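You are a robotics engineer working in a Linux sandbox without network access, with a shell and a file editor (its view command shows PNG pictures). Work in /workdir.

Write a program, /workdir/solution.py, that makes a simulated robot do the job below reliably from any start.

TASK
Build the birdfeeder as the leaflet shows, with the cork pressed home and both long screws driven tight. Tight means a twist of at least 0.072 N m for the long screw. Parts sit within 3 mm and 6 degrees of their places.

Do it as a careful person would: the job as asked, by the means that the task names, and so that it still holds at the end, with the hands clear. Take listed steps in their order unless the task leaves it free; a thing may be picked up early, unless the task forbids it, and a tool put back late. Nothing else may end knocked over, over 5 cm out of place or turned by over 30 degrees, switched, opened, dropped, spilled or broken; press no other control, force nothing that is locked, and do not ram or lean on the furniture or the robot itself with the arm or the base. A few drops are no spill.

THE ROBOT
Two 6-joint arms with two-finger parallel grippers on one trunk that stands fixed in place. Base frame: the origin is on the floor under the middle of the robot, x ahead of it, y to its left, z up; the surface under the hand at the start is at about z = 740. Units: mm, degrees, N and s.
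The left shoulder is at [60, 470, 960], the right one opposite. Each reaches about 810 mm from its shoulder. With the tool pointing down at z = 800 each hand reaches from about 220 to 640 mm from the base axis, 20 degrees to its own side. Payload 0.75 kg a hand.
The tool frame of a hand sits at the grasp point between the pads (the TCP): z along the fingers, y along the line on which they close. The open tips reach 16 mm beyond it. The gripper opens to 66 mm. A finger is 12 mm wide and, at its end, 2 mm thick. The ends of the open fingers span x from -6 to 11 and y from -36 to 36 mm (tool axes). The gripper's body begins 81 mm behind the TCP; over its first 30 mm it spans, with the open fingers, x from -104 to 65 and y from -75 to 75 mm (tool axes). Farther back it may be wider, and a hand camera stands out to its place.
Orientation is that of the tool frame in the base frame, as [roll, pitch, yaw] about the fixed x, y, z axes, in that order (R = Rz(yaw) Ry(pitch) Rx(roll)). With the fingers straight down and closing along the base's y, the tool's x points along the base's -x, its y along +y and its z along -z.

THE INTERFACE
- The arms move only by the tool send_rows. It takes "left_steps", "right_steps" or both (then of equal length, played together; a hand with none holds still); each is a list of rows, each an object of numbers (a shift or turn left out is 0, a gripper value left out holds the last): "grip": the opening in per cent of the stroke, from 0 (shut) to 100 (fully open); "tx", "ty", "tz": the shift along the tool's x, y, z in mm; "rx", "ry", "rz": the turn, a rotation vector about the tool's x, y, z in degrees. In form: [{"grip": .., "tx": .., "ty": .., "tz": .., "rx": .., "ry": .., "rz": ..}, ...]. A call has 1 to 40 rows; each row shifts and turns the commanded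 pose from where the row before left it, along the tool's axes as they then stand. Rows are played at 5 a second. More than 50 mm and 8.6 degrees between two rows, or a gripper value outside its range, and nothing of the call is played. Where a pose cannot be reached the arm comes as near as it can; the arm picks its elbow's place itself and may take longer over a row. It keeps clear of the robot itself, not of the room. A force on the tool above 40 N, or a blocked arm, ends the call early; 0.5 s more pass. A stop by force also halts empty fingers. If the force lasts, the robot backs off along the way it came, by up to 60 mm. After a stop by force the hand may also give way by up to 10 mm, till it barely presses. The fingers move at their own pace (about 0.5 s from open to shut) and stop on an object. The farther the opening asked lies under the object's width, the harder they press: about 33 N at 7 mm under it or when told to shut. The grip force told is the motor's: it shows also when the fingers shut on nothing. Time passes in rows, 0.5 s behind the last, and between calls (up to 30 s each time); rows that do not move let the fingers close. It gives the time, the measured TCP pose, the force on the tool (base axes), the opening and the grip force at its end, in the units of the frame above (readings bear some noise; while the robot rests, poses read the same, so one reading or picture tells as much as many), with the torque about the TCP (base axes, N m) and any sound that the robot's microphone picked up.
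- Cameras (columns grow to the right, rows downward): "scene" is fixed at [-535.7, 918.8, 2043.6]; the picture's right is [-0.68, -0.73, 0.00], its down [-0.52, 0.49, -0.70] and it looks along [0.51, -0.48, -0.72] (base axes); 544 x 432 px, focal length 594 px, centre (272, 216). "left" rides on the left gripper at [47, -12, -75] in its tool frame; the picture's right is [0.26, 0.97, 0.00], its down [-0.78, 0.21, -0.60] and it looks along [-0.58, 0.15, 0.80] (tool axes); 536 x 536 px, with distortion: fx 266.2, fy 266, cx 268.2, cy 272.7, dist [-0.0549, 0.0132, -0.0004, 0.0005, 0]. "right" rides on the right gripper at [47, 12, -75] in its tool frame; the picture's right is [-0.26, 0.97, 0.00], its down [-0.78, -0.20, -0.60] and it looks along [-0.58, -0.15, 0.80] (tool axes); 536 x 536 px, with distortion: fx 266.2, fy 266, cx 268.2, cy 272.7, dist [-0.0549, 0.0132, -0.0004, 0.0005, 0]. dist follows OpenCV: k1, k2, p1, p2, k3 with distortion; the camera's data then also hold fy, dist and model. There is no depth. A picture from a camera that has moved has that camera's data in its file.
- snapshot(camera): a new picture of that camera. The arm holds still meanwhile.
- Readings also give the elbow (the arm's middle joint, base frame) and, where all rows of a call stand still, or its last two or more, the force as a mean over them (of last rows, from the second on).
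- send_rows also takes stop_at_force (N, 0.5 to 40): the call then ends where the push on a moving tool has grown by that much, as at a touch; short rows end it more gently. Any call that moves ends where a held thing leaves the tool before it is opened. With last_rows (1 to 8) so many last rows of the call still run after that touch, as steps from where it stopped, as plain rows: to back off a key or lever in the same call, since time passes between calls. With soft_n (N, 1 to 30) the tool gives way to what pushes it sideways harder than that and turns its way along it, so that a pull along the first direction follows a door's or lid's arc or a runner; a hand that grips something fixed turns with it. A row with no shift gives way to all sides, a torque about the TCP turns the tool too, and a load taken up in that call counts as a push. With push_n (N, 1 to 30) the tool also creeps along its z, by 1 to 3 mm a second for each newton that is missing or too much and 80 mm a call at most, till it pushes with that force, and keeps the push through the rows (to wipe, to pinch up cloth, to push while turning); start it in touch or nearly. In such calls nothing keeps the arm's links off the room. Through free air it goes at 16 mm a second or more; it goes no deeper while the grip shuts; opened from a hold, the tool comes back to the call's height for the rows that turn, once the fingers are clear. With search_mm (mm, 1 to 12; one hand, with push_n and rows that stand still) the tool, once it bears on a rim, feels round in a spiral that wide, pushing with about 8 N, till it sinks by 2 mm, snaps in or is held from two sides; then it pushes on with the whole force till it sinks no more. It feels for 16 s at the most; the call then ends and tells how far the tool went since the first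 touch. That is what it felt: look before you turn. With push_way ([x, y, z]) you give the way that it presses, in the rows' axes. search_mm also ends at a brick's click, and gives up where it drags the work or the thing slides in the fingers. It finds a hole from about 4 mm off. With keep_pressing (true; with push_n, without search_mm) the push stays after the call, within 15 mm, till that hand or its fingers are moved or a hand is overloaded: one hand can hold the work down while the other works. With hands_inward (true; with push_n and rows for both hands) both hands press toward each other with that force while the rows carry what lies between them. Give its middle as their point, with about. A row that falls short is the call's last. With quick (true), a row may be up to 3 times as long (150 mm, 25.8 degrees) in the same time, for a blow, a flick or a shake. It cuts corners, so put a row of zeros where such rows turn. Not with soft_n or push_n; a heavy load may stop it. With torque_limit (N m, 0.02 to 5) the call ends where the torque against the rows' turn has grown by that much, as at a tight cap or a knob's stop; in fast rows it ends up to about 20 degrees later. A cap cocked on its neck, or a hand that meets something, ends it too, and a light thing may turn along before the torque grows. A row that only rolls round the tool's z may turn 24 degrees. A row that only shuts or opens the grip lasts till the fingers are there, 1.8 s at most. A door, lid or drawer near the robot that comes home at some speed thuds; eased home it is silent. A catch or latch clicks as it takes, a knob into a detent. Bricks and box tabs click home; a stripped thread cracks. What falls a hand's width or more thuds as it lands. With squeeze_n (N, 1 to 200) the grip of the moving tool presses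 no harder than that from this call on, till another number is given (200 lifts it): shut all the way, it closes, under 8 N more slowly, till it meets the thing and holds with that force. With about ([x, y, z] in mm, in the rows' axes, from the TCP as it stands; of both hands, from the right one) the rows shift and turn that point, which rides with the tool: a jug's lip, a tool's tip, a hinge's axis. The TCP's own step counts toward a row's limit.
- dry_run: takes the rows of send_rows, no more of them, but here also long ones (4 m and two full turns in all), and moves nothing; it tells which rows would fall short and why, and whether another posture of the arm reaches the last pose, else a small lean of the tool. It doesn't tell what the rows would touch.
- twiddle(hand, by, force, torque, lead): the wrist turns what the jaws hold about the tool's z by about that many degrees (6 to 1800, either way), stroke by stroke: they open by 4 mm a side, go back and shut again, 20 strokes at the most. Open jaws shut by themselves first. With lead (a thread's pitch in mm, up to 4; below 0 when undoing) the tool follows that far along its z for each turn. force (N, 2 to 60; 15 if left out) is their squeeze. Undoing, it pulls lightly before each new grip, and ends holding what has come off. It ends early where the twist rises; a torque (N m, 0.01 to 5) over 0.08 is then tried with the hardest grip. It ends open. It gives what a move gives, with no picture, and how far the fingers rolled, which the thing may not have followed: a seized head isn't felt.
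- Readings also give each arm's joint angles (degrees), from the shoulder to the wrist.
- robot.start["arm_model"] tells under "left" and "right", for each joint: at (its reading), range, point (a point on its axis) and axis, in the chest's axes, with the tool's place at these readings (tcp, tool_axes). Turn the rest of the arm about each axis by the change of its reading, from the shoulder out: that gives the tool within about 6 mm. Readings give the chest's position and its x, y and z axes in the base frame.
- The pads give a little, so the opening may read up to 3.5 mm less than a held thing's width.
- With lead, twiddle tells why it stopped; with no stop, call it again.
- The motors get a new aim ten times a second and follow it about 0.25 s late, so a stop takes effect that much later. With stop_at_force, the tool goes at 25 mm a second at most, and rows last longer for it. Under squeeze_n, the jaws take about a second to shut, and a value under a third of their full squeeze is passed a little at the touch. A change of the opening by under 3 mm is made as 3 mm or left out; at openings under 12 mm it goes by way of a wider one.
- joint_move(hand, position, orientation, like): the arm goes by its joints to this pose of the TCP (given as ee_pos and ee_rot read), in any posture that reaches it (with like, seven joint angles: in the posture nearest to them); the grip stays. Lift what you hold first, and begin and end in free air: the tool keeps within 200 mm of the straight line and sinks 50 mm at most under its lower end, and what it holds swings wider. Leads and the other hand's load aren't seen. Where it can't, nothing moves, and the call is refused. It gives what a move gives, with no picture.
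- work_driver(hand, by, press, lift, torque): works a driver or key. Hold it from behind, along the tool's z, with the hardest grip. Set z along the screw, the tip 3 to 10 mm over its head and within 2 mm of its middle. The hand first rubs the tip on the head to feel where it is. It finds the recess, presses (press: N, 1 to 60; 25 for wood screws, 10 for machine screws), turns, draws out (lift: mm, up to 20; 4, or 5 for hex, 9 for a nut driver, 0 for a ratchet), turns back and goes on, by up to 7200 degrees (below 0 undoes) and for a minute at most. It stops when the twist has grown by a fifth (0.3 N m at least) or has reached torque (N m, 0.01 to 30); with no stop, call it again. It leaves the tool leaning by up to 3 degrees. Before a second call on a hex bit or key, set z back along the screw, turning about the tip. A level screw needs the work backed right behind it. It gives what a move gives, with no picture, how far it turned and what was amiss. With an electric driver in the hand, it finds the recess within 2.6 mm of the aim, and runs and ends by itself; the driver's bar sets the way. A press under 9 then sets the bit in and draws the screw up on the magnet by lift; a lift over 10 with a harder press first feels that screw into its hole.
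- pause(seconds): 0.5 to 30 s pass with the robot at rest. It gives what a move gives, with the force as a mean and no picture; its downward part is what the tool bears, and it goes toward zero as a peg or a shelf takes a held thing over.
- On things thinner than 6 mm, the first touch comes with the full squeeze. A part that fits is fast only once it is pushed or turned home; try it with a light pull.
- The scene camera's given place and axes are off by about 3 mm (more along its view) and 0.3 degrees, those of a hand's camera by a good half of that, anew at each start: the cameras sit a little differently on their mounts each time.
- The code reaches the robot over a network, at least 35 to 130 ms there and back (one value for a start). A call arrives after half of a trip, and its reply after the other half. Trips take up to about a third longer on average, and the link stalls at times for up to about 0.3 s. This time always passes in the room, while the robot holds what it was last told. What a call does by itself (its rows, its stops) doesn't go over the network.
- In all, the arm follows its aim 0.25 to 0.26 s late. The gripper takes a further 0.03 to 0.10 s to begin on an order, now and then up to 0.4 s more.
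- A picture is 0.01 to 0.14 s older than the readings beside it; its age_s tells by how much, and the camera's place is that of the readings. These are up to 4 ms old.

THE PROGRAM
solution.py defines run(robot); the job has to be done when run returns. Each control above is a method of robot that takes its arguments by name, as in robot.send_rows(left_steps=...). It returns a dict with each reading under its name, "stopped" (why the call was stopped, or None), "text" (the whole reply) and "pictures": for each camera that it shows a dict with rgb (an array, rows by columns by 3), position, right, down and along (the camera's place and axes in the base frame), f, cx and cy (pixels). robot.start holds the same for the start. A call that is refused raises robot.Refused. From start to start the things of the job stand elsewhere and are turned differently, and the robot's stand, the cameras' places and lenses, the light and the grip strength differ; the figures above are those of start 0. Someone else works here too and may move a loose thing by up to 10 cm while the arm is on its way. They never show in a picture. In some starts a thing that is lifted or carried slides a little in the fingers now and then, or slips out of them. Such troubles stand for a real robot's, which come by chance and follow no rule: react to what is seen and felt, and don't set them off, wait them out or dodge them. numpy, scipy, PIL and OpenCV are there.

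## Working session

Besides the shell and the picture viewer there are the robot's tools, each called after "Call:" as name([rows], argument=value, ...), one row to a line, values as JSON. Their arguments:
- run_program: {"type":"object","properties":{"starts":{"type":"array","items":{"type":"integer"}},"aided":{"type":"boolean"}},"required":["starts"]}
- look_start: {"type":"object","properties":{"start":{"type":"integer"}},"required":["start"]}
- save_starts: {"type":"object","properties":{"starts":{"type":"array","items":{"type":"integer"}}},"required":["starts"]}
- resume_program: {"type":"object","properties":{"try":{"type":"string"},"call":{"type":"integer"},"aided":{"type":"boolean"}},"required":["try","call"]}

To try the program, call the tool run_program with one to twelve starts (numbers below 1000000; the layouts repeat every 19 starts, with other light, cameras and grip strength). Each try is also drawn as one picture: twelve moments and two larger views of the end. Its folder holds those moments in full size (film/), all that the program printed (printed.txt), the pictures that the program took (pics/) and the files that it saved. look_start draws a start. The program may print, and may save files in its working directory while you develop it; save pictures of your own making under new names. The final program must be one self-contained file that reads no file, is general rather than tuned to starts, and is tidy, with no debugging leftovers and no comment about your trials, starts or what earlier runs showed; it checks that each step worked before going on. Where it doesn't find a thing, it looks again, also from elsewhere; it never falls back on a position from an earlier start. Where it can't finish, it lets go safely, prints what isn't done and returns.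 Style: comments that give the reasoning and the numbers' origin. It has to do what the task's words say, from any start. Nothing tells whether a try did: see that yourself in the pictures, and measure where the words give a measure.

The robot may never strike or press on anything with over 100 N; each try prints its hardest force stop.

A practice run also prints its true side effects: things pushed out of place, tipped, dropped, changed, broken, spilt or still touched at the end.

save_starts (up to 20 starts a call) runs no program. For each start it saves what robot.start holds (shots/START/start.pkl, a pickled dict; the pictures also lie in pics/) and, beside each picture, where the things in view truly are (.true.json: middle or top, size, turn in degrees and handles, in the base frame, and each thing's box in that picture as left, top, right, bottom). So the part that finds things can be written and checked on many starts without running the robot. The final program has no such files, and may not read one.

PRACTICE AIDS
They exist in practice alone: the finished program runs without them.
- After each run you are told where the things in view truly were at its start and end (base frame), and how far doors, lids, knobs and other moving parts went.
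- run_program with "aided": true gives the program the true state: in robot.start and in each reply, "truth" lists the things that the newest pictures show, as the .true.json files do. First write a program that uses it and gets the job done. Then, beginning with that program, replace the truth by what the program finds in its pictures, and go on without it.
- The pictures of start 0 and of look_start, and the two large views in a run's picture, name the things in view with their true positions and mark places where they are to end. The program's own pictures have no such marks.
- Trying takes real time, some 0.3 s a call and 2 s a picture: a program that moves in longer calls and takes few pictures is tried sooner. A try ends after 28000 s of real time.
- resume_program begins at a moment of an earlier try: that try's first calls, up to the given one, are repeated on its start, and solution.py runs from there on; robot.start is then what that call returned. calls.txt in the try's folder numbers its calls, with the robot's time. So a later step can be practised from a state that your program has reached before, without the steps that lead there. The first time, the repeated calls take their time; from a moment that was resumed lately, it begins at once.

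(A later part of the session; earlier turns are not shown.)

```bash
cd /workdir; cat src/e_view.py src/g_space.py src/h_bench.py
```

```text
# ----------------------------------------------------------------------------
# Pictures: a thing's pose is measured by laying its shape's edges on the picture's edges.
# ----------------------------------------------------------------------------
def given_pose(picture):
    axes = np.c_[picture['right'], picture['down'], picture['along']]
    return pose(picture['position'], Rotation.from_matrix(axes).as_matrix())


class Lens:
    def __init__(self, picture):
        self.size = np.asarray(picture['rgb']).shape[1::-1]
        self.focal = np.array([picture['f'], picture.get('fy', picture['f'])], float)
        self.centre = np.array([picture['cx'], picture['cy']], float)
        self.dist = np.array(picture.get('dist', np.zeros(5)), float)

    def project(self, points):
        z = np.maximum(points[:, 2], 1.0)
        x, y = np.clip(points[:, 0] / z, -2, 2), np.clip(points[:, 1] / z, -2, 2)
        k1, k2, p1, p2, k3 = self.dist
        r2 = x * x + y * y
        gain = 1 + r2 * (k1 + r2 * (k2 + r2 * k3))
        return np.stack([x * gain + 2 * p1 * x * y + p2 * (r2 + 2 * x * x),
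                         y * gain + 2 * p2 * x * y + p1 * (r2 + 2 * y * y)], 1) * self.focal + self.centre

    def rays(self, pixels):
        matrix = np.array([[self.focal[0], 0, self.centre[0]], [0, self.focal[1], self.centre[1]], [0, 0, 1]])
        return np.c_[cv2.undistortPoints(np.asarray(pixels, float)[:, None], matrix, self.dist)[:, 0], np.ones(len(pixels))]


class Edges:
    """Samples of a shape's edges as a camera sees them from the pose T."""

    def __init__(self, lens, rows, T, step):
        self.rows = rows
        points = apply(T, rows[:, :3])
        self.pixel = lens.project(points)
        flow = np.stack([lens.project(points + 0.01 * T[:3, k]) - self.pixel for k in range(3)], 1) * 100
        along = np.einsum('nk,nkp->np', rows[:, 3:6], flow)
        self.normal = unit(along) @ np.array([[0., 1], [-1, 0]])
        across = np.einsum('nkp,np->nk', flow, self.normal)
        # Pixels across the edge for each unit of a twist in the shape's axes.
        self.J = np.c_[across, np.cross(rows[:, :3], across)]
        # Samples closer than 4 pixels share their noise.
        self.share = np.minimum(np.linalg.norm(along, axis=1) * step / 4, 1.5)
        self.zoom = np.linalg.norm(across, axis=1)

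    def weights(self, trust):
        """A sample scatters by 0.6 pixels; a whole line is off by 0.15 pixels and 0.08 mm besides, and a
        round thing's outline, which its shading blurs, by twice that."""
        weight = trust * self.share / 0.6 ** 2
        line = np.unique(self.rows[:, 12], return_inverse=True)[1]
        bias = np.hypot(0.15, 0.08 * self.zoom) * (1 + (self.rows[:, 12] < 0))
        return weight / (1 + np.bincount(line, weight)[line] * bias ** 2)


class Viewpoint:
    """A hand's camera at the joint angles q, with the picture's area that its own fingers cover."""

    def __init__(self, arm, q, width):
        self.arm, self.lens, self.q = arm, arm.lens, q
        self.blocked = np.ones(self.lens.size[::-1], np.uint8)
        self.blocked[4:-4, 4:-4] = 0
        for points in arm.fingers(width):
            # Grown by 1.2 mm for the camera's uncertain place on the hand.
            grown = np.vstack([points + s * 1.2 * axis for s in SIGNS for axis in (EX, EY, EZ)])
            self.cover(self.blocked, apply(inv(arm.camera_on_hand()), grown))

    def cover(self, mask, points):
        """Marks the outline of a convex body, given by points in the camera's frame, with a rim of 2 pixels."""
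        outline = cv2.convexHull((points[:, :2] / np.maximum(points[:, 2:], 3)).astype(np.float32))[:, 0]
        outline = np.linspace(outline, np.roll(outline, -1, 0), 5, endpoint=False, axis=1).reshape(-1, 2)
        outline = np.rint(self.lens.project(np.c_[outline, np.ones(len(outline))] * 10)).astype(np.int32)
        cv2.fillPoly(mask, [outline], 1)
        cv2.polylines(mask, [outline], True, 1, 5)

    def pose(self):
        return self.arm.pose(self.q) @ self.arm.camera_on_hand()

    def locate(self):
        T, J = self.arm.locate(self.q)
        T = T @ self.arm.camera_on_hand()
        J[:, self.arm.block.start + 18:self.arm.block.start + 24] += adjoint(T)
        return T, J

    def shows(self, points):
        """Which points, in the camera's frame, fall on the free part of the picture."""
        u, v = np.clip(np.rint(self.lens.project(points)).astype(int), 0, np.array(self.lens.size) - 1).T
        return (points[:, 2] > 10) & (self.blocked[v, u] == 0)

    def visible(self, shape, T, screens=(), stride=1):
        """The edge samples in sight; screens are other shapes with their poses in the camera's frame."""
        eye = inv(T)[:3, 3]
        rows = shape.edges(eye)[::stride]
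        rows = rows[self.shows(apply(T, rows[:, :3]))]
        lifted = rows[:, :3] + 0.4 * unit(eye - rows[:, :3]) + 0.2 * (rows[:, 6:9] + rows[:, 9:12])
        for other, To, margin in [(shape, T, -0.15)] + [(other, To, 0.3) for other, To in screens]:
            if len(rows):
                back = inv(To)
                keep = ~other.hides(back[:3, 3], apply(back @ T, lifted), margin)
                rows, lifted = rows[keep], lifted[keep]
        return rows


class Match:
    """A fitted pose in the camera's frame. weight and pull: the normal equations of the edges alone.
    support: the share of the expected edges that the picture shows there. length: those, in pixels."""

    def __init__(self, T, weight, pull, support, length):
        self.T, self.weight, self.pull, self.support, self.length = T, weight, pull, support, length


class View(Viewpoint):
    def __init__(self, arm, picture, q, width):
        super().__init__(arm, q, width)
        self.image = cv2.GaussianBlur(np.asarray(picture['rgb'], np.float32), (0, 0), 0.6)
        # Most of a picture is plain, so its median slope is the camera's grain.
        slope = np.linalg.norm(self.image[::4, 2::4] - self.image[::4, :-2:4][:, :self.image[:, 2::4].shape[1]], axis=2) / 2
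        self.grain = float(np.median(slope[self.blocked[::4, 2::4] == 0]))

    def colours(self):
        """How well each pixel fits each colour class, from 0 to 255. The log ratios of red to green and of
        green to blue do not depend on the light; the grey of table and wall gives the camera's cast."""
        log = np.log(self.image + 6)
        u, v = log[..., 0] - log[..., 1], log[..., 1] - log[..., 2]
        grey = (np.abs(u - 0.04) < 0.15) & (np.abs(v - 0.09) < 0.15) & (self.image[..., 1] > 50) & (self.blocked == 0)
        u, v = (u - np.median(u[grey]), v - np.median(v[grey])) if grey.sum() > 2000 else (u - 0.04, v - 0.09)

        def ramp(value, none, full):
            return np.clip((value - none) / (full - none), 0, 1)

        fits = {'wood': ramp(u, 0.22, 0.34) * ramp(v - u, -0.3, -0.1) * ramp(v - u, 0.35, 0.22),
                'pale': ramp(v, 0.08, 0.2) * ramp(u, 0, 0.08) * ramp(u, 0.4, 0.3) * ramp(v - u, 0.4, 0.25),
                'green': ramp(u, -0.06, -0.16) * ramp(v, 0, 0.1), 'red': ramp(u - v, 0.3, 0.6),
                'grey': ramp(np.hypot(u, v), 0.26, 0.12)}
        return {name: np.uint8(255 * fit) for name, fit in fits.items()}

    def edgels(self):
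        """The picture's edge pixels: the row and column of each, its ray, that of the next along its edge, and its clearness."""
        gx, gy = (cv2.Sobel(self.image, cv2.CV_32F, dx, 1 - dx, scale=1 / 8) for dx in (1, 0))
        xx, xy, yy = (gx * gx).sum(2), (gx * gy).sum(2), (gy * gy).sum(2)
        slope, across = np.sqrt(xx + yy), np.arctan2(2 * xy, xx - yy) / 2
        v, u = np.nonzero((slope > 1.5 + 1.5 * self.grain) & (self.blocked == 0))
        cos, sin, here = np.cos(across[v, u]), np.sin(across[v, u]), slope[v, u]
        du, dv = np.rint(cos).astype(int), np.rint(sin).astype(int)
        crest = (here > slope[v - dv, u - du]) & (here >= slope[v + dv, u + du])
        strength = here[crest] - 1 - 1.2 * self.grain
        return ((v[crest], u[crest]), self.lens.rays(np.c_[u, v][crest]), self.lens.rays(np.c_[u - sin, v + cos][crest]),
                strength / (strength + 6))

    def slopes(self, edges, reach):
        """The colour's slope across each sample, from -reach to reach pixels in half pixels."""
        steps = np.arange(-reach - 0.5, reach + 0.6, 0.5)
        along = edges.normal @ np.array([[0., 1], [-1, 0]])
        profile = 0
        for side in (-1.2, 0, 1.2):
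            at = ((edges.pixel + side * along)[:, None] + steps[:, None] * edges.normal[:, None]).astype(np.float32)
            profile = profile + cv2.remap(self.image, at, None, cv2.INTER_CUBIC, borderMode=cv2.BORDER_REPLICATE) / 3
        return np.linalg.norm(profile[:, 2:] - profile[:, :-2], axis=2)

    def peaks(self, edges, reach):
        """The places of the slope's peaks across each sample, and how clearly each is an edge (0 to 1)."""
        slope = self.slopes(edges, reach + 0.5)
        before, here, after = slope[:, :-2], slope[:, 1:-1], slope[:, 2:]
        strength = np.where((here > before) & (here >= after), np.maximum(here - 1 - 1.2 * self.grain, 0), 0)
        offset = 0.25 * (before - after) / np.minimum(before - 2 * here + after, -1e-6)
        return np.arange(-reach, reach + 0.1, 0.5) + np.clip(offset, -0.25, 0.25), strength / (strength + 6)

    def nearest(self, edges, tolerance):
        offset, clear = self.peaks(edges, int(2 * tolerance + 1))
        trust = clear / (1 + (offset / tolerance) ** 2) ** 2
        best = np.arange(len(trust)), trust.argmax(1)
        return offset[best], trust[best]

    def refine(self, shape, T, rows, expected, prior, tolerances):
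        """Gauss-Newton steps; the prior holds what the edges leave free."""
        for tolerance in tolerances:
            edges = Edges(self.lens, rows, T, shape.step)
            offset, trust = self.nearest(edges, tolerance)
            weight = edges.weights(trust) * min(1, 0.8 / tolerance) ** 2
            H, pull = edges.J.T @ (weight[:, None] * edges.J), edges.J.T @ (weight * offset)
            step = np.linalg.solve(H + prior, pull - prior @ to_twist(inv(expected) @ T))
            T = T @ from_twist(step)
        shown = trust @ edges.share
        return Match(T, H, pull - H @ step, shown / max(edges.share.sum(), 1e-6) / self.arm.clarity, 4 * shown)

    def match(self, shape, expected, doubt, screens=(), guess=None, search=8.0):
        """The best fit near the expected pose, whose covariance is doubt. Parallel edges make many wrong
        fits, so poses are drawn at random around the best so far, up to some `search` pixels, till that
        brings nothing better: once where the doubt spans two pixels, four times where it spans eight."""
        T = expected if guess is None else guess
        prior = np.linalg.inv(doubt + np.diag(spread(0.05, 0.02) ** 2))
        random = np.random.default_rng(0)
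        best, idle, patience = -np.inf, 0, 1
        while idle < patience:
            rows = self.visible(shape, T, screens)
            if len(rows) < 8:
                return None
            few = rows[::1 + len(rows) // 250]
            edges = Edges(self.lens, few, T, shape.step * len(rows) / len(few))
            moves = edges.J.T @ edges.J / len(few)
            scatter = np.linalg.inv(prior / 4 + moves / search ** 2)
            wide = math.sqrt(np.trace(moves @ scatter))
            starts = [T] + (self.draw(edges, T, scatter, moves, wide, random) if wide > 1.5 else [])
            fits = [self.refine(shape, start, few, expected, prior, (2, 1.3, 0.8)) for start in starts]
            errors = [to_twist(inv(expected) @ fit.T) for fit in fits]
            # One standard deviation against the prior counts as much as a pixel and a half of edge.
            merit = [fit.length * len(rows) / len(few) - 1.5 * e @ prior @ e for fit, e in zip(fits, errors)]
            idle = 0 if max(merit) > best + 0.03 * abs(max(merit)) + 1 else idle + 1
            best, T, patience = max(best, *merit), fits[int(np.argmax(merit))].T, min(int(wide / 4), 4)
        rows = self.visible(shape, T, screens)
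        return self.refine(shape, T, rows, expected, prior, (1, 0.7, 0.7)) if len(rows) >= 8 else None

    def draw(self, edges, T, scatter, moves, wide, random):
        """Up to four distinct poses that lay the samples on edges, each draw narrower than the one before."""
        reach = int(2 * wide + 3)
        clear = self.peaks(edges, reach)[1].astype(np.float32)
        twists = random.standard_normal((2000, 6)) @ np.linalg.cholesky(scatter).T * random.uniform(0.2, 1, (2000, 1))
        for blur, count in ((max(wide / 8, 1), 16), (max(wide / 16, 0.8), 10), (0.7, 4)):
            table = cv2.GaussianBlur(cv2.dilate(clear, np.ones((1, 1 + 2 * int(2 * blur)))), (0, 1), 2 * blur)
            place = np.clip(np.rint(2 * (twists @ edges.J.T + reach)).astype(int), 0, table.shape[1] - 1)
            twists, best = twists[np.argsort(-(table[np.arange(len(table)), place] @ edges.share))], []
            while len(best) < count and len(twists):
                best.append(twists[0])
                twists = twists[(((twists - best[-1]) @ moves) * (twists - best[-1])).sum(1) > (1.5 * blur) ** 2]
            narrow = np.linalg.cholesky(np.linalg.inv(np.linalg.inv(scatter) + moves / blur ** 2))
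            twists = np.repeat(best, 100, 0) + random.standard_normal((100 * len(best), 6)) @ narrow.T * 0.7
        return [T @ from_twist(twist) for twist in best]


# ----------------------------------------------------------------------------
# Room to move.
# ----------------------------------------------------------------------------
LINK = 42.0      # an arm's half thickness
BERTH = 22.0     # kept on journeys: the tool trails its aim and cuts corners by some 10 mm


class Space:
    """What one hand has to keep clear of: the table, the stand, solids as (shape, pose), and the other
    arm in some postures. A load is a (shape, pose in the hand)."""

    def __init__(self, hand, solids, other=None, postures=(), furniture=True):
        self.hand, self.solids, self.furniture = hand, list(solids), furniture
        self.bones = np.vstack([other.bones(q) for q in postures]) if postures else np.zeros((0, 3))
        for q in postures:
            self.solids += [(shape, other.pose(q) @ T) for shape, T in [(other.gripper(OPENING), np.eye(4))] + other.load()]
        self.middles = np.array([apply(T, shape.middle) for shape, T in self.solids]).reshape(-1, 3)
        self.radii = np.array([shape.radius for shape, _ in self.solids])

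    def gaps(self, q, width, load=(), enough=BERTH):
        """The room to each obstacle, up to enough."""
        hand = self.hand
        T, gripper, bones = hand.pose(q), hand.gripper(width), hand.bones(q)
        if self.furniture:
            yield gap(STAND, np.eye(4), gripper, hand.aim_for(q), enough + hand.shyness + 1) - hand.shyness
        for shape, at in [(gripper, T)] + [(shape, T @ held) for shape, held in load]:
            if self.furniture:
                yield apply(at, shape.corners)[:, 2].min() - TABLE
                yield gap(STAND, np.eye(4), shape, at, enough) + 4
            for k in np.flatnonzero(np.linalg.norm(self.middles - apply(at, shape.middle), axis=1)
                                    < self.radii + shape.radius + enough):
                yield gap(shape, at, *self.solids[k], enough)
            if len(self.bones):
                yield shape.distance(apply(inv(at), self.bones)).min() - LINK
        apart = np.linalg.norm(self.middles[:, None] - bones, axis=2).min(1, initial=np.inf)
        for k in np.flatnonzero(apart < self.radii + LINK + enough):
            shape, at = self.solids[k]
            yield shape.distance(apply(inv(at), bones)).min() - LINK
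        yield np.linalg.norm(self.bones[:, None] - bones, axis=2).min(initial=np.inf) - 2 * LINK

    def room(self, q, width, load=(), enough=BERTH):
        return min(enough, *self.gaps(q, width, load, enough))

    def crowding(self, q, width, load=(), least=0.5):
        """A cost for every obstacle within 12 mm; infinite where one is closer than `least`."""
        cost = 0.0
        for room in self.gaps(q, width, load, 12.0):
            if room < least:
                return math.inf
            cost += (max(12 - room, 0) / 8) ** 3
        return cost

    def raised(self, q, by):
        """The joints with the tool shifted, and drawn toward the shoulder where it is then out of reach."""
        T = shifted(self.hand.links(q)[0], by)
        wrist = T[:3, 3] - WRIST * T[:3, 2] - self.hand.shoulder
        beyond = np.linalg.norm(wrist[:2]) - math.sqrt(max((REACH - 20) ** 2 - wrist[2] ** 2, 0))
        q_up = self.hand.solve(shifted(T, -max(beyond, 0) * unit(wrist * (1, 1, 0))))
        return np.clip(q + wrap(q_up - q), LOWEST + 5, HIGHEST - 5)

    def route(self, start, goal, width, load=(), tries=60, berth=BERTH):
        """Joint waypoints by way of a point over either end, with the corners cut: as low as gives the full
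        berth, which grows from what there is at the ends. Then by points drawn at random; None if all fail."""
        ends = [self.room(q, width, load) - 1.5 for q in (start, goal)]
        random = np.random.default_rng(0)
        rises = [(a * EZ, b * EZ) for a, b in ((0, 0), (40, 40), (90, 40), (40, 90), (100, 100), (170, 40), (40, 170),
                                               (170, 170), (250, 100), (100, 250), (260, 260))]
        rises += [random.uniform((-1, -1, 0.3), (1, 1, 1.6), (2, 3)) * random.uniform(30, 200, (2, 1)) for _ in range(tries)]
        for first, second in rises:
            corners = np.array([start, self.raised(start, first), self.raised(goal, second), goal])
            path = np.vstack([np.linspace(a, b, 1 + int(np.abs(b - a).max() / 2), endpoint=False)
                              for a, b in zip(corners, corners[1:])] + [goal])
            for _ in range(8):
                path[1:-1] = (path[:-2] + path[1:-1] + path[2:]) / 3
            poses = [self.hand.links(q)[0] for q in path]
            length = np.r_[0, np.cumsum([size_of(inv(a) @ b) for a, b in zip(poses, poses[1:])])]
            need = np.minimum(berth - 0.1, np.minimum(ends[0] + np.maximum(length - 20, 0) / 6,
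                                                      ends[1] + np.maximum(length[-1] - length - 20, 0) / 6))
            if all(room >= need[k] for k in random.permutation(len(path)) for room in self.gaps(path[k], width, load)):
                return path[1:]
        return None


# ----------------------------------------------------------------------------
# The bench: both hands and all things found so far.
# ----------------------------------------------------------------------------
# Till the table has been searched, everything up to the height of a standing driver counts as taken,
# and so does the far side, where the leaflet leans.
UNSEEN = [(Shape([box(150, 900, -700, 700, TABLE, TABLE + 230, False)], step=50), np.eye(4)),
          (Shape([box(650, 900, -700, 700, TABLE, TABLE + 270, False)], step=50), np.eye(4))]
FEWEST = 20.0   # pixels of edge; fewer tell nothing


class Bench:
    def __init__(self, robot):
        self.robot, self.belief, self.things, self.unseen = robot, Belief(), [], UNSEEN
        self.left, self.right = self.hands = Hand(self, 'left'), Hand(self, 'right')

    def call(self, control, **arguments):
        try:
            reply = getattr(self.robot, control)(**arguments)
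        except self.robot.Refused as refusal:
            raise Trouble(f'{control} was refused: {refusal}') from None
        if reply.get('heard'): note('heard', reply['heard'])  # DEV
        for hand in self.hands:
            if hand.name + '_ee_pos' in reply:
                hand.moved_to(hand.solve(hand.reading(reply)))
                hand.width = reply[hand.name + '_grip_width']
        return reply

    def other(self, hand):
        return self.right if hand is self.left else self.left

    def of(self, kind):
        return [thing for thing in self.things if thing.kind is kind]

    def solids(self, without=()):
        """The things that are in no hand, but for those named and what rests in them."""
        return self.unseen + [(thing.shape, thing.pose()) for thing in self.things
                              if not thing.missing() and not {*thing.carriers()} & {*without, *self.hands}]

    def space(self, hand, without=(), postures=None):
        """The other arm counts where it stands, unless other postures, or none, are given."""
        other = self.other(hand)
        return Space(hand, self.solids(without), other, [other.q] if postures is None else postures)

    def make_way(self, hand, postures):
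        """Parks the other arm if it is near any of the postures."""
        other = self.other(hand)
        space = Space(hand, [], other, [other.q], furniture=False)
        if any(space.room(q, OPENING, hand.load(), 30) < 30 for q in postures if q is not None):
            self.park(other)

    def travel(self, hand, goal, width=None, may_park=True):
        """Takes the hand to the joint angles; the other arm makes way if it has to. Out of a narrow place
        it goes slowly, and then needs less of a berth."""
        if goal is None:
            raise Trouble(f'the {hand.name} arm cannot reach')
        widest, speed = max(hand.width, width or 0), FAST if hand.held is None else 0.75 * FAST
        for berth in (BERTH, BERTH, 12, 7, 3):
            path = self.space(hand).route(hand.q, goal, widest, hand.load(), berth=berth)
            if path is not None:
                note('berth', berth) if berth < BERTH else 0  # DEV
                return hand.follow(path, speed * (berth / BERTH) ** 0.7, width)
            if may_park:
                self.park(self.other(hand))
        raise Trouble(f'no free way for the {hand.name} arm')

    def visit(self, hand, postures):
        """Takes the empty hand to the first of the postures that has a free way; tells whether one had."""
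        for q in postures:
            if q is hand.q:
                return True
            path = self.space(hand).route(hand.q, q, OPENING, tries=10)
            if path is not None:
                hand.follow(path, FAST, OPENING)
                return True
        return False

    def park(self, hand):
        """Takes the hand to its own side, high up."""
        goal = hand.joints_for(pose((290, 470 * hand.side, 1070), facing(0)))
        if np.abs(goal - hand.q).max() > 5:
            self.travel(hand, goal, may_park=False)

    def snap(self, hand):
        picture = self.call('snapshot', camera=hand.name)['pictures'][hand.name]
        hand.moved_to(hand.solve(given_pose(picture) @ inv(hand.mount)))
        return View(hand, picture, hand.q, hand.width)

    def add(self, kind, T, deviations, parent=None):
        self.things.append(Thing(self.belief, kind, T, deviations, parent))
        return self.things[-1]

    def screens(self, point, thing=None):
        """What may hide the thing from a viewpoint: the other things and the other gripper, in the camera's frame."""
        other, back = self.other(point.arm), inv(point.pose())
        solids = [(t.shape, t.pose()) for t in self.things if t is not thing and not t.missing()] + [(other.gripper(), other.pose())]
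        return [(shape, back @ T) for shape, T in solids]

    def match(self, view, thing, guess=None):
        """The thing's fit in the view; None if it does not show there."""
        expected, doubt = self.belief.relative(view, thing)[0], self.belief.doubt(view, thing)
        match = view.match(thing.shape, expected, doubt, self.screens(view, thing), guess, 8 if guess is None else 12)
        return match if match and match.support >= thing.least and match.length >= FEWEST else None

    def absorb(self, views, thing, guess=None):
        """Learns from each view in turn; tells how many pixels of edge then fit in all."""
        matches = []
        for view in views:
            matches.append(self.match(view, thing, guess))
            if matches[-1]:
                self.belief.learn(view, thing, matches[-1].T, matches[-1].weight, matches[-1].pull)
        matches[:-1] = [match and self.match(view, thing) for view, match in zip(views, matches[:-1])]
        return sum(match.length for match in matches if match)

    def slide(self, views, thing):
        """Long edges go on fitting where a thing has been slid along them. So shifts along its axes are tried, up
        to the 10 cm that someone may move it: edges that show count for a shift, those that are due against it.
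        Tells whether one was clearly better, and then has the thing there."""
        sights = [(view, self.belief.relative(view, thing)[0], self.screens(view, thing)) for view in views]

        def merit(shift):
            total = 0.0
            for view, T, screens in sights:
                rows = view.visible(thing.shape, T @ pose(shift), screens, stride=2)
                if len(rows):
                    edges = Edges(view.lens, rows, T @ pose(shift), 2 * thing.shape.step)
                    total += 4 * (view.nearest(edges, 1.5)[1] - 0.7 * thing.kind.least * view.arm.clarity) @ edges.share
            return total

        # A pane is only ever misjudged by a little: in its rack, where it is seen edge on.
        steps = range(-12, 13) if thing.kind is PANE else range(-102, 103, 4)
        slides = [by * axis for axis in (EX, EY)[:1 if thing.kind in (PERCH, PANE) else 2] for by in steps if abs(by) > 2]
        here, (best, k) = merit(np.zeros(3)), max((merit(shift), k) for k, shift in enumerate(slides))
        note('  slide', thing.kind.name, int(here), int(best), slides[k][:2])  # DEV
        if best < here + 0.05 * abs(here) + 5:
            return False
        thing.T = thing.T @ pose(slides[k])
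        self.belief.loosen(thing.block, np.r_[3 * np.abs(unit(slides[k])), 0, 0, 0])
        return True

    def measure(self, views, thing, upset=None):
        """Learns from the views; tells whether they show the thing. upset: the covariance of a disturbance
        that it may have had, which is believed only if it brings clearly more edges to fit."""
        before = self.belief.state()
        was = [self.belief.relative(view, thing)[0] for view in views]  # DEV
        length = self.absorb(views, thing)
        # The larger a thing, the more of its edges may fit somewhere by chance.
        chance = 2 * math.sqrt(thing.shape.half[:2].prod()) / 3
        needed = max(1.12 * length + 15 if thing.seat is None else 1.2 * length + 15 + chance, FEWEST + chance)
        best = self.belief.state()
        steady = length  # DEV
        for first in range(0 if upset is None else len(views)):
            self.belief.restore(before)
            self.belief.loosen(thing.block, upset)
            moved = self.absorb(views[first:] + views[:first], thing)
            if moved > needed:
                length, needed, best = moved, moved, self.belief.state()
        self.belief.restore(best)
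        note('  see', ''.join(view.arm.name[0] for view in views), thing.kind.name, 'MOVED %d >' % steady if steady != length else '', int(length), tw(inv(was[0]) @ self.belief.relative(views[0], thing)[0]))  # DEV
        for k, view in enumerate(views): record(len(views) - 1 - k, thing.kind.name, was[k], self.belief.relative(view, thing)[0])  # DEV
        return length > 0
```

```bash
cd /workdir; cat src/i_find.py src/j_survey.py
```

```text
# ----------------------------------------------------------------------------
# Finding things. Edges and colours of several views are laid on level planes over the table: at a
# thing's own height the views agree. Its pattern is then slid and turned over these planes.
# ----------------------------------------------------------------------------
CELL, STOREY = 3.0, 4.0   # mm between the cells, and between the planes


@functools.lru_cache(None)
def pattern(kind, rest):
    """In a resting pose: points of the level edges seen from above with their tangents, points inside the
    thing, and points around it."""
    shape, T, random = kind.shape, kind.rests[rest], np.random.default_rng(0)
    eye = apply(inv(T), (0, 0, 5000))
    rows = shape.edges(eye)
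    rows = rows[~shape.hides(eye, rows[:, :3] + unit(eye) + 0.2 * (rows[:, 6:9] + rows[:, 9:12]))]
    points, tangents = apply(T, rows[:, :3]), rows[:, 3:6] @ T[:3, :3].T
    level = random.permutation(np.flatnonzero(np.abs(tangents[:, 2]) < 0.5))[:110]
    cloud = shape.middle + (shape.half + 12) * random.uniform(-1, 1, (40000, 3))
    placed = apply(T, cloud)
    placed[:, 2] = np.rint(placed[:, 2] / (2 * STOREY)) * 2 * STOREY
    depth = np.where(placed[:, 2] > 0, shape.distance(apply(inv(T), placed)), np.inf)
    return points[level], tangents[level], placed[depth < -1.2][:30], placed[(depth > 7) & (depth < 12)][:30]


class Chart:
    """The evidence of some views for things whose middle lies between the corners low and high. What the
    known solids cover counts as unseen, so that nothing is found twice."""

    def __init__(self, views, low, high, known=(), reach=125.0, blur=2.0):
        self.views, self.blur, self.rim = views, blur, int(reach / CELL)
        self.low = np.array(low, float)
        self.size = 4 * ((np.array(high) - self.low) // (4 * CELL)).astype(int) + 4
        self.corner, self.extent = self.low - self.rim * CELL, self.size + 2 * self.rim
        self.cameras, self.free, self.memory, rows = [view.pose() for view in views], [], {}, []
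        for view, T in zip(views, self.cameras):
            blocked = view.blocked.copy()
            for shape, at in known:
                for prism in shape.prisms:
                    points = apply(inv(T) @ at, prism.corners)
                    if points[:, 2].max() > 10:
                        view.cover(blocked, points)
            self.free.append(1 - blocked)
            pixel, ray, onward, clear = view.edgels
            ray, onward = ray @ T[:3, :3].T, onward @ T[:3, :3].T
            use = (ray[:, 2] < -0.25) & (blocked[pixel] == 0)
            run = ray[use, :2] / -ray[use, 2:]
            step = onward[use, :2] / -onward[use, 2:] - run
            angle, length = 2 * np.arctan2(step[:, 1], step[:, 0]), np.linalg.norm(step, axis=1) * clear[use]
            rows.append(np.float32(np.c_[np.tile(T[:3, 3], (len(run), 1)), run, length * np.cos(angle), length * np.sin(angle)]))
        self.edgels = np.vstack(rows)

    @staticmethod
    def trust(drop, run):
        """The weight of a sight that runs so far sideways for each millimetre that it drops."""
        return (drop > 20) * np.minimum(330 / np.maximum(drop, 20), 1.2) ** 2 / (1 + (run ** 2).sum(1)) ** 1.5

    def lay_out(self, images, z):
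        """The weighted sum of an image for each view over a plane. Every fourth cell is projected."""
        if ('sights', z) not in self.memory:
            coarse = -(-self.extent // 4)
            grid = self.corner + CELL * (4 * np.stack(np.indices(coarse), -1).reshape(-1, 2) + 1.5)
            self.memory['sights', z] = sights = []
            for view, T in zip(self.views, self.cameras):
                drop, points = T[2, 3] - TABLE - z, apply(inv(T), np.c_[grid, np.full(len(grid), TABLE + z)])
                weight = self.trust(drop, (grid - T[:2, 3]) / max(drop, 20)) * (points[:, 2] > 10)
                sights.append([part.astype(np.float32).reshape(*coarse, -1) for part in (view.lens.project(points), weight)])
        total = 0
        for image, free, sight in zip(images, self.free, self.memory['sights', z]):
            pixels, weight = (cv2.resize(part, None, fx=4, fy=4) for part in sight)
            total = total + weight * cv2.remap(np.float32(image * free), pixels, None, cv2.INTER_LINEAR)
        return total[:self.extent[0], :self.extent[1]]

    def plane(self, name, z):
        """'seen': the sum of the views' weights. 'edges': two planes, for the cosine and the sine of twice
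        an edge's heading, in which clutter cancels. Any other name: the share of that colour."""
        if (name, z) in self.memory:
            return self.memory[name, z]
        if name == 'seen':
            plane = self.lay_out([1] * len(self.views), z) + 0.12
        elif name == 'edges':
            eye, run, drop = self.edgels[:, :2], self.edgels[:, 3:5], self.edgels[:, 2] - TABLE - z
            cell = np.rint((eye + run * drop[:, None] - self.corner) / CELL).astype(int)
            inside = ((cell >= 0) & (cell < self.extent)).all(1)
            weight = (self.trust(drop, run) * drop)[inside] * 2.5 * self.blur / CELL ** 2
            sums = [np.bincount(cell[inside] @ (self.extent[1], 1), weight * part, self.extent.prod())
                    for part in self.edgels[inside, 5:].T]
            plane = np.array([cv2.GaussianBlur(part.reshape(self.extent), (0, 0), self.blur / CELL) for part in sums])
            plane /= self.plane('seen', 2 * STOREY * round(z / (2 * STOREY)))
            plane = (plane / np.sqrt(0.3 + (plane ** 2).sum(0))).astype(np.float32)
        else:
            plane = self.lay_out([view.colours[name] for view in self.views], z) / 255 / self.plane('seen', z)
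        self.memory[name, z] = plane
        return plane

    def scores(self, kind, rest, yaw):
        def add(total, plane, point, share):
            i, j = np.clip(np.rint(point[:2] / CELL).astype(int), -self.rim, self.rim) + self.rim
            cv2.scaleAdd(plane[i:i + self.size[0], j:j + self.size[1]], share, total, total)

        points, tangents, inside, around = (p @ turn(EZ, yaw).T for p in pattern(kind, rest))
        edge, colour = np.zeros((2, *self.size), np.float32)
        for point, tangent in zip(points, tangents):
            angle = 2 * math.atan2(tangent[1], tangent[0])
            for plane, share in zip(self.plane('edges', STOREY * round(point[2] / STOREY)), (math.cos(angle), math.sin(angle))):
                add(edge, plane, point, share / len(points))
        for cloud, share in ((inside, 1), (around, -0.5)):
            for point in cloud:
                add(colour, self.plane(kind.colour, point[2]), point, share / len(cloud))
        return np.maximum(edge, 0) * np.maximum(colour, 0)

    def places(self, kind, count, yaws=(0, 180)):
        """The likeliest poses, best first, with their scores. The yaw goes in steps of 5 mm at the thing's ends."""
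        yaws = np.arange(yaws[0], min(yaws[0] + kind.symmetry, yaws[1]), min(15, 300 / kind.shape.half[:2].max()))
        tries = list(itertools.product(range(len(kind.rests)), yaws))
        best, which = np.zeros(self.size, np.float32), np.zeros(self.size, int)
        for k, (rest, yaw) in enumerate(tries):
            score = self.scores(kind, rest, yaw)
            which[score > best] = k
            best = np.maximum(best, score)
        peaks = np.argwhere((best == cv2.dilate(best, np.ones((9, 9)))) & (best > 0.005))
        found = []
        for peak in peaks[np.argsort(-best[tuple(peaks.T)])][:count]:
            rest, yaw = tries[which[tuple(peak)]]
            found.append((flat(*self.low + CELL * peak, TABLE, yaw) @ kind.rests[rest], best[tuple(peak)]))
        return found


# ----------------------------------------------------------------------------
# The survey: views from above, which calibrate the arms on the base and cover the table.
# ----------------------------------------------------------------------------
LOW, HIGH = (170, -500), (750, 590)   # the corners of the table's part that is within reach
CELLS = np.array([(x, y, TABLE + 15.0) for x in range(LOW[0] + 10, HIGH[0], 25) for y in range(LOW[1], HIGH[1], 25)])
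# Large and plain things first: each hides its own edges from the search for the next.
STOCK = ((LEAFLET, 1), (ROOF, 1), (DRIVER, 1), (DRIVER_BLOCK, 1), (SCREW_BLOCK, 1), (PERCH_RACK, 1), (GABLE, 2), (WEDGE, 1),
         (PANE_RACK, 1), (PERCH, 2), (CORK, 1), (HANGER, 1))


def lying(kind, mm, degrees):
    """The deviations of a thing that rests on the table; a round one has no yaw to be unsure of."""
    return spread((mm, mm, 0.2), (0.1, 0.1, degrees if kind.symmetry > 15 else 0.1))


class Survey:
    def __init__(self, bench):
        self.bench, self.views, self.base = bench, [], None
        self.misses = []   # the places at which a thing has been missed
        self.seen = np.zeros(len(CELLS))
        self.outlooks = {hand: self.draw_outlooks(hand) for hand in bench.hands}

    def draw_outlooks(self, hand):
        """Viewpoints drawn at random high over the hand's side: joints, how well each cell shows, camera."""
        space, random, found = Space(hand, UNSEEN), np.random.default_rng(1), []
        point = Viewpoint(hand, hand.q, OPENING)
        while len(found) < 400:
            x, y, z, yaw, pitch, roll = random.uniform((200, -20, 1010, -130, -25, -20), (560, 560, 1090, 130, 35, 20))
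            point.q = hand.joints_for(pose((x, y * hand.side, z), facing(yaw, pitch, roll)), margin=12)
            if point.q is not None and point.q[4] > 25 and abs(point.q[3]) < 70 and space.room(point.q, OPENING) >= BERTH:
                found.append((point.q, self.quality(point), point.pose()))
        return found

    @staticmethod
    def quality(point):
        """For each cell: 1 where a millimetre of it covers 0.6 pixels or more."""
        T = point.pose()
        sight = CELLS - T[:3, 3]
        density = point.lens.focal[0] ** 2 * -sight[:, 2] / np.linalg.norm(sight, axis=1) ** 3
        return np.minimum(density / 0.6 ** 2, 1) * point.shows(apply(inv(T), CELLS))

    def view_from(self, hand, merit):
        """Takes a picture from the outlook of most merit for the way there. None is used twice."""
        outlooks = self.outlooks[hand]
        outlooks.sort(key=lambda outlook: merit(*outlook) / (1 + np.abs(outlook[0] - hand.q).max() / 250))
        q = outlooks.pop()[0]
        self.bench.make_way(hand, [q])
        self.bench.travel(hand, q, OPENING)
        self.views.append(self.bench.snap(hand))
        self.seen += self.quality(self.views[-1])
        return self.views[-1]

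    def calibrate(self, hand):
        """Four views of the base from unlike postures. Till then the camera may be 6 degrees off, so the
        base is searched for in each picture anew. A sharp camera gives it a support of 0.7."""
        point, postures, supports = Viewpoint(hand, hand.q, OPENING), [], []
        middle = np.linalg.norm(CELLS[:, :2] - (460, 20), axis=1) < 200

        def merit(q, cells, camera):
            if self.base is None:
                return np.minimum(cells, np.maximum(1.2 - self.seen, 0.1))[middle].sum()
            points = apply(inv(camera) @ self.base.T, BASE.shape.wire[::20])
            unlike = min([80] + [np.linalg.norm((q - p) * (1, 1, 1, 1.5, 1.5, 0.5)) for p in postures])
            return point.shows(points).mean() ** 3 / np.linalg.norm(points.mean(0)) * unlike

        for _ in range(9):
            support = self.sight_base(self.view_from(hand, merit))
            if support:
                postures.append(hand.q)
                supports.append(support)
            if len(postures) == 4:
                hand.clarity = min(np.median(supports) / 0.7, 1.0)
                return
        raise Trouble(f'the {hand.name} camera did not find the base')

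    def sight_base(self, view):
        """The support for the base in the view, or 0. Wrong fits stay under 0.4; a blurred right one has 0.45."""
        centre, span = (np.array([460, 20]), 200) if self.base is None else (self.base.T[:2, 3], 110)
        for T, _ in Chart([view], centre - span, centre + span, blur=4).places(BASE, 2):
            guess, doubt = inv(view.pose()) @ T, np.diag(spread(20, 5) ** 2)
            match = view.match(BASE.shape, guess, doubt, search=12)
            if match and match.support > 0.42 and match.length > 500:
                if self.base is None:
                    self.base = self.bench.add(BASE, T, lying(BASE, 30, 10))
                elif np.linalg.norm((T - self.base.T)[:2, 3]) > 45:
                    self.base.put(None, T, lying(BASE, 30, 10))
                turned = abs(wrap(yaw_of(T) - yaw_of(self.base.T))) > 90
                return match.support * (self.bench.absorb([view], self.base, match.T @ flat(0, 0, 0, 180 * turned)) > 0)
        return 0

    def cover(self, hand, wanted, worth):
        """More views while one brings that many cells nearer to what is wanted of each."""
        def gain(q, cells, camera):
            return np.minimum(cells, np.maximum(wanted - self.seen, 0)).sum()

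        while max(gain(*outlook) for outlook in self.outlooks[hand]) > worth:
            view = self.view_from(hand, gain)
            if self.base.parent is None and not self.base.lost:
                self.bench.absorb([view], self.base)

    def examine(self, kind, T, thing=None):
        """The support that the four best views give to a thing near that pose, and the pose that they fit."""
        sights = []
        for view in self.views:
            expected, screens = inv(view.pose()) @ T, self.bench.screens(view, thing)[:-1]
            rows = view.visible(kind.shape, expected, screens, stride=4)
            if len(rows) > 3:
                sights.append((Edges(view.lens, rows, expected, 4 * kind.shape.step).share.sum(), view, expected, screens))
        shown, due, twist = 1e-6, 100.0, np.zeros(6)
        for _, view, expected, screens in sorted(sights, key=lambda sight: -sight[0])[:4]:
            match = view.match(kind.shape, expected, np.diag(spread((4, 4, 1.5), (0.4, 0.4, 3)) ** 2), screens)
            if match:
                shown, due = shown + match.length, due + match.length / max(match.support, 1e-3)
                twist += match.length * to_twist(inv(expected) @ match.T)
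        return shown / due, T @ from_twist(twist / shown * (1, 1, 0, 0, 0, 1))

    def rested(self, kind, T):
        """Views from above hardly tell a perch's height, but its place does: along a slot of the rack it lies in that."""
        for rack in self.bench.of(PERCH_RACK) if kind is PERCH else []:
            x, y = apply(inv(rack.pose()), T[:3, 3])[:2]
            if abs(x) < 70 and abs(abs(y) - SLOT) < 12 and abs(wrap(yaw_of(T) - yaw_of(rack.pose()), 180)) < 8:
                return rack.pose() @ flat(x, math.copysign(SLOT, y), 0) @ kind.rests[1]
        return flat(*T[:2, 3], TABLE, yaw_of(T)) @ kind.rests[0]

    def fits_in(self, kind, T):
        """No two things share a place, but for a driver's shaft and the hole in its block."""
        drivers = self.bench.of(DRIVER) if kind is DRIVER_BLOCK else []
        if drivers and np.abs(np.abs(apply(inv(T), drivers[0].pose()[:3, 3])[:2]) - (41.5, 0)).max() > 12:
            return False
        return all(gap(kind.shape, T, thing.shape, thing.pose(), 0) > -3.5
                   for thing in self.bench.things if not thing.missing() and thing not in drivers)

    def find(self, kind, count, low=LOW, high=HIGH, lead=1.0):
        """Up to that many poses of things of the kind that are not known yet, each with `lead` times the
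        merit of the best rival."""
        known = [(thing.shape, thing.pose()) for thing in self.bench.things if not thing.missing()]
        if kind is LEAFLET:
            places = Chart(self.views, (600, -100), (900, 450), known, reach=220).places(kind, 12, (-125, -55))
        else:
            places = Chart(self.views, low, high, known).places(kind, 12)
        turns = (0, 180) if kind is GABLE else (0,)
        # Any pale board's edge scores up to 0.18 as a perch.
        faint, rated = 0.21 if kind is PERCH else 0.04, []
        for T, score in places:
            # A clear favourite needs no rivals; the leaflet's long edge leaves it free to slide.
            sure = sum(support > 1.5 * kind.least for _, support, _ in rated) >= count
            if score < faint or sure and score < (0.8 if kind is LEAFLET else 0.9) * places[count - 1][1]:
                break
            support, T = max((self.examine(kind, self.rested(kind, T) @ flat(0, 0, 0, yaw)) for yaw in turns), key=lambda fit: fit[0])
            T = self.rested(kind, T)
            if support > kind.least * (0.75 if score > 0.4 else 1) and self.fits_in(kind, T):
                rated.append((score * support ** 2, support, T))
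                note('find', kind.name, score, support, T[:3, 3], yaw_of(T))  # DEV
        found = []
        for merit, _, T in sorted(rated, key=lambda rating: -rating[0]):
            if all(gap(kind.shape, T, kind.shape, other, 0) >= 0 and np.linalg.norm((T - other)[:3, 3]) > 10 for _, other in found):
                found.append((merit, T))
        rival = found[count][0] if len(found) > count else 0
        return [T for merit, T in found[:count] if merit >= lead * rival]

    def fill(self, holder):
        """Racks and blocks tell where their contents stand; the close look before a grasp confirms it."""
        add = self.bench.add
        if holder.kind is PANE_RACK:
            for s in SIGNS:
                add(PANE, pose((0, s * 30, 7.8)), spread((2, 0.5, 0.3), (1, 0.1, 0.3)), holder)
        elif holder.kind is SCREW_BLOCK:
            for s in SIGNS:
                add(SCREW, pose((s * 25, 0, 6)), spread(0.4, (0.25, 0.25, 0.1)), holder)
        elif holder.kind is DRIVER_BLOCK:
            driver, = self.bench.of(DRIVER)
            x = math.copysign(41.5, apply(inv(holder.T), driver.T[:3, 3])[0])
            driver.put(holder, pose((x, 0, 6)), spread(1, (0.7, 0.7, 3)))
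            add(HAND_DRIVER, pose((-x, 0, 0)), spread(1, 1), holder)

    def list_stock(self, lead=1.0):
        """Adds what the views show of the things still missing; returns the names of the rest."""
        bench = self.bench
        for kind, count in STOCK:
            if len(bench.of(kind)) < count and (kind is not DRIVER_BLOCK or bench.of(DRIVER)):
                for T in self.find(kind, count - len(bench.of(kind)), lead=lead):
                    self.fill(bench.add(kind, T, lying(kind, 3, 2)))
        return [kind.name for kind, count in STOCK if len(bench.of(kind)) < count]

    def take_stock(self):
        """Finds everything; while something is missing or in doubt the table is covered more densely."""
        bench = self.bench
        bench.park(bench.right)
        for wanted, lead in ((1.8, 1.8), (3.0, 1.4), (4.2, 1.0)):
            for hand in bench.hands:
                if wanted < 2:
                    self.calibrate(hand)
                self.cover(hand, wanted * (CELLS[:, 1] > (0 if hand is bench.left else -np.inf)), 25)
                bench.park(hand)
            missing = self.list_stock(lead)
            if not missing:
                bench.unseen, self.views = [], []
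                return
        raise Trouble('not found: ' + ', '.join(missing))

    def spot(self, thing, false, low, high):
        """Whether the views show a lost thing where it was, unless that place is false, or else on the table within
        the bounds. A thing that left the fingers was last in the air, where chance gives it a support of 0.25."""
        last, thing.lost = thing.pose(), False
        support, T = self.examine(thing.kind, last, thing)
        note('still', thing.kind.name, support)  # DEV
        if support > max(1.2 * thing.kind.least, 0.34 * (thing.parent is None)) and not false:
            thing.T = thing.T @ inv(last) @ T
            self.bench.belief.loosen(thing.block, lying(thing.kind, 2, 2))
            return True
        thing.lost = True
        for T in self.find(thing.kind, 1 + false, low, high):
            if not false or np.linalg.norm((T - last)[:2, 3]) > 25:
                thing.put(None, T, lying(thing.kind, 3, 2))
                thing.lost = False
                return True
        return False

    def find_again(self, thing):
        """Looks for a thing that did not show where it was thought to be: there and around first, then everywhere.
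        Missed three times at one place on the table, it is taken for a false find."""
        last, bench = thing.pose()[:2, 3], self.bench
        self.misses.append(last)
        false = thing.parent is None and thing is not self.base and sum(np.linalg.norm(last - at) < 15 for at in self.misses) == 3
        self.views, self.seen = [], np.zeros(len(CELLS))
        for reach, wanted in ((170, 1.8), (300, 2.5), (1200, 3.0)):
            near = np.abs(CELLS[:, :2] - last).max(1) < reach
            for hand in sorted(bench.hands, key=lambda hand: -hand.side * last[1]):
                if hand.held is None:
                    self.cover(hand, wanted * near, 0.08 * min(near.sum(), 300))
            if self.spot(thing, false, np.maximum(last - reach, LOW), np.minimum(last + reach, HIGH)):
                if np.linalg.norm(thing.pose()[:2, 3] - last) < 8:
                    # It was there all along, so in this light its edges show poorly from near by.
                    thing.least = min(thing.least, max(0.65 * thing.kind.least, 0.18))
                return
        raise Trouble(f'the {thing.kind.name} is lost')
```

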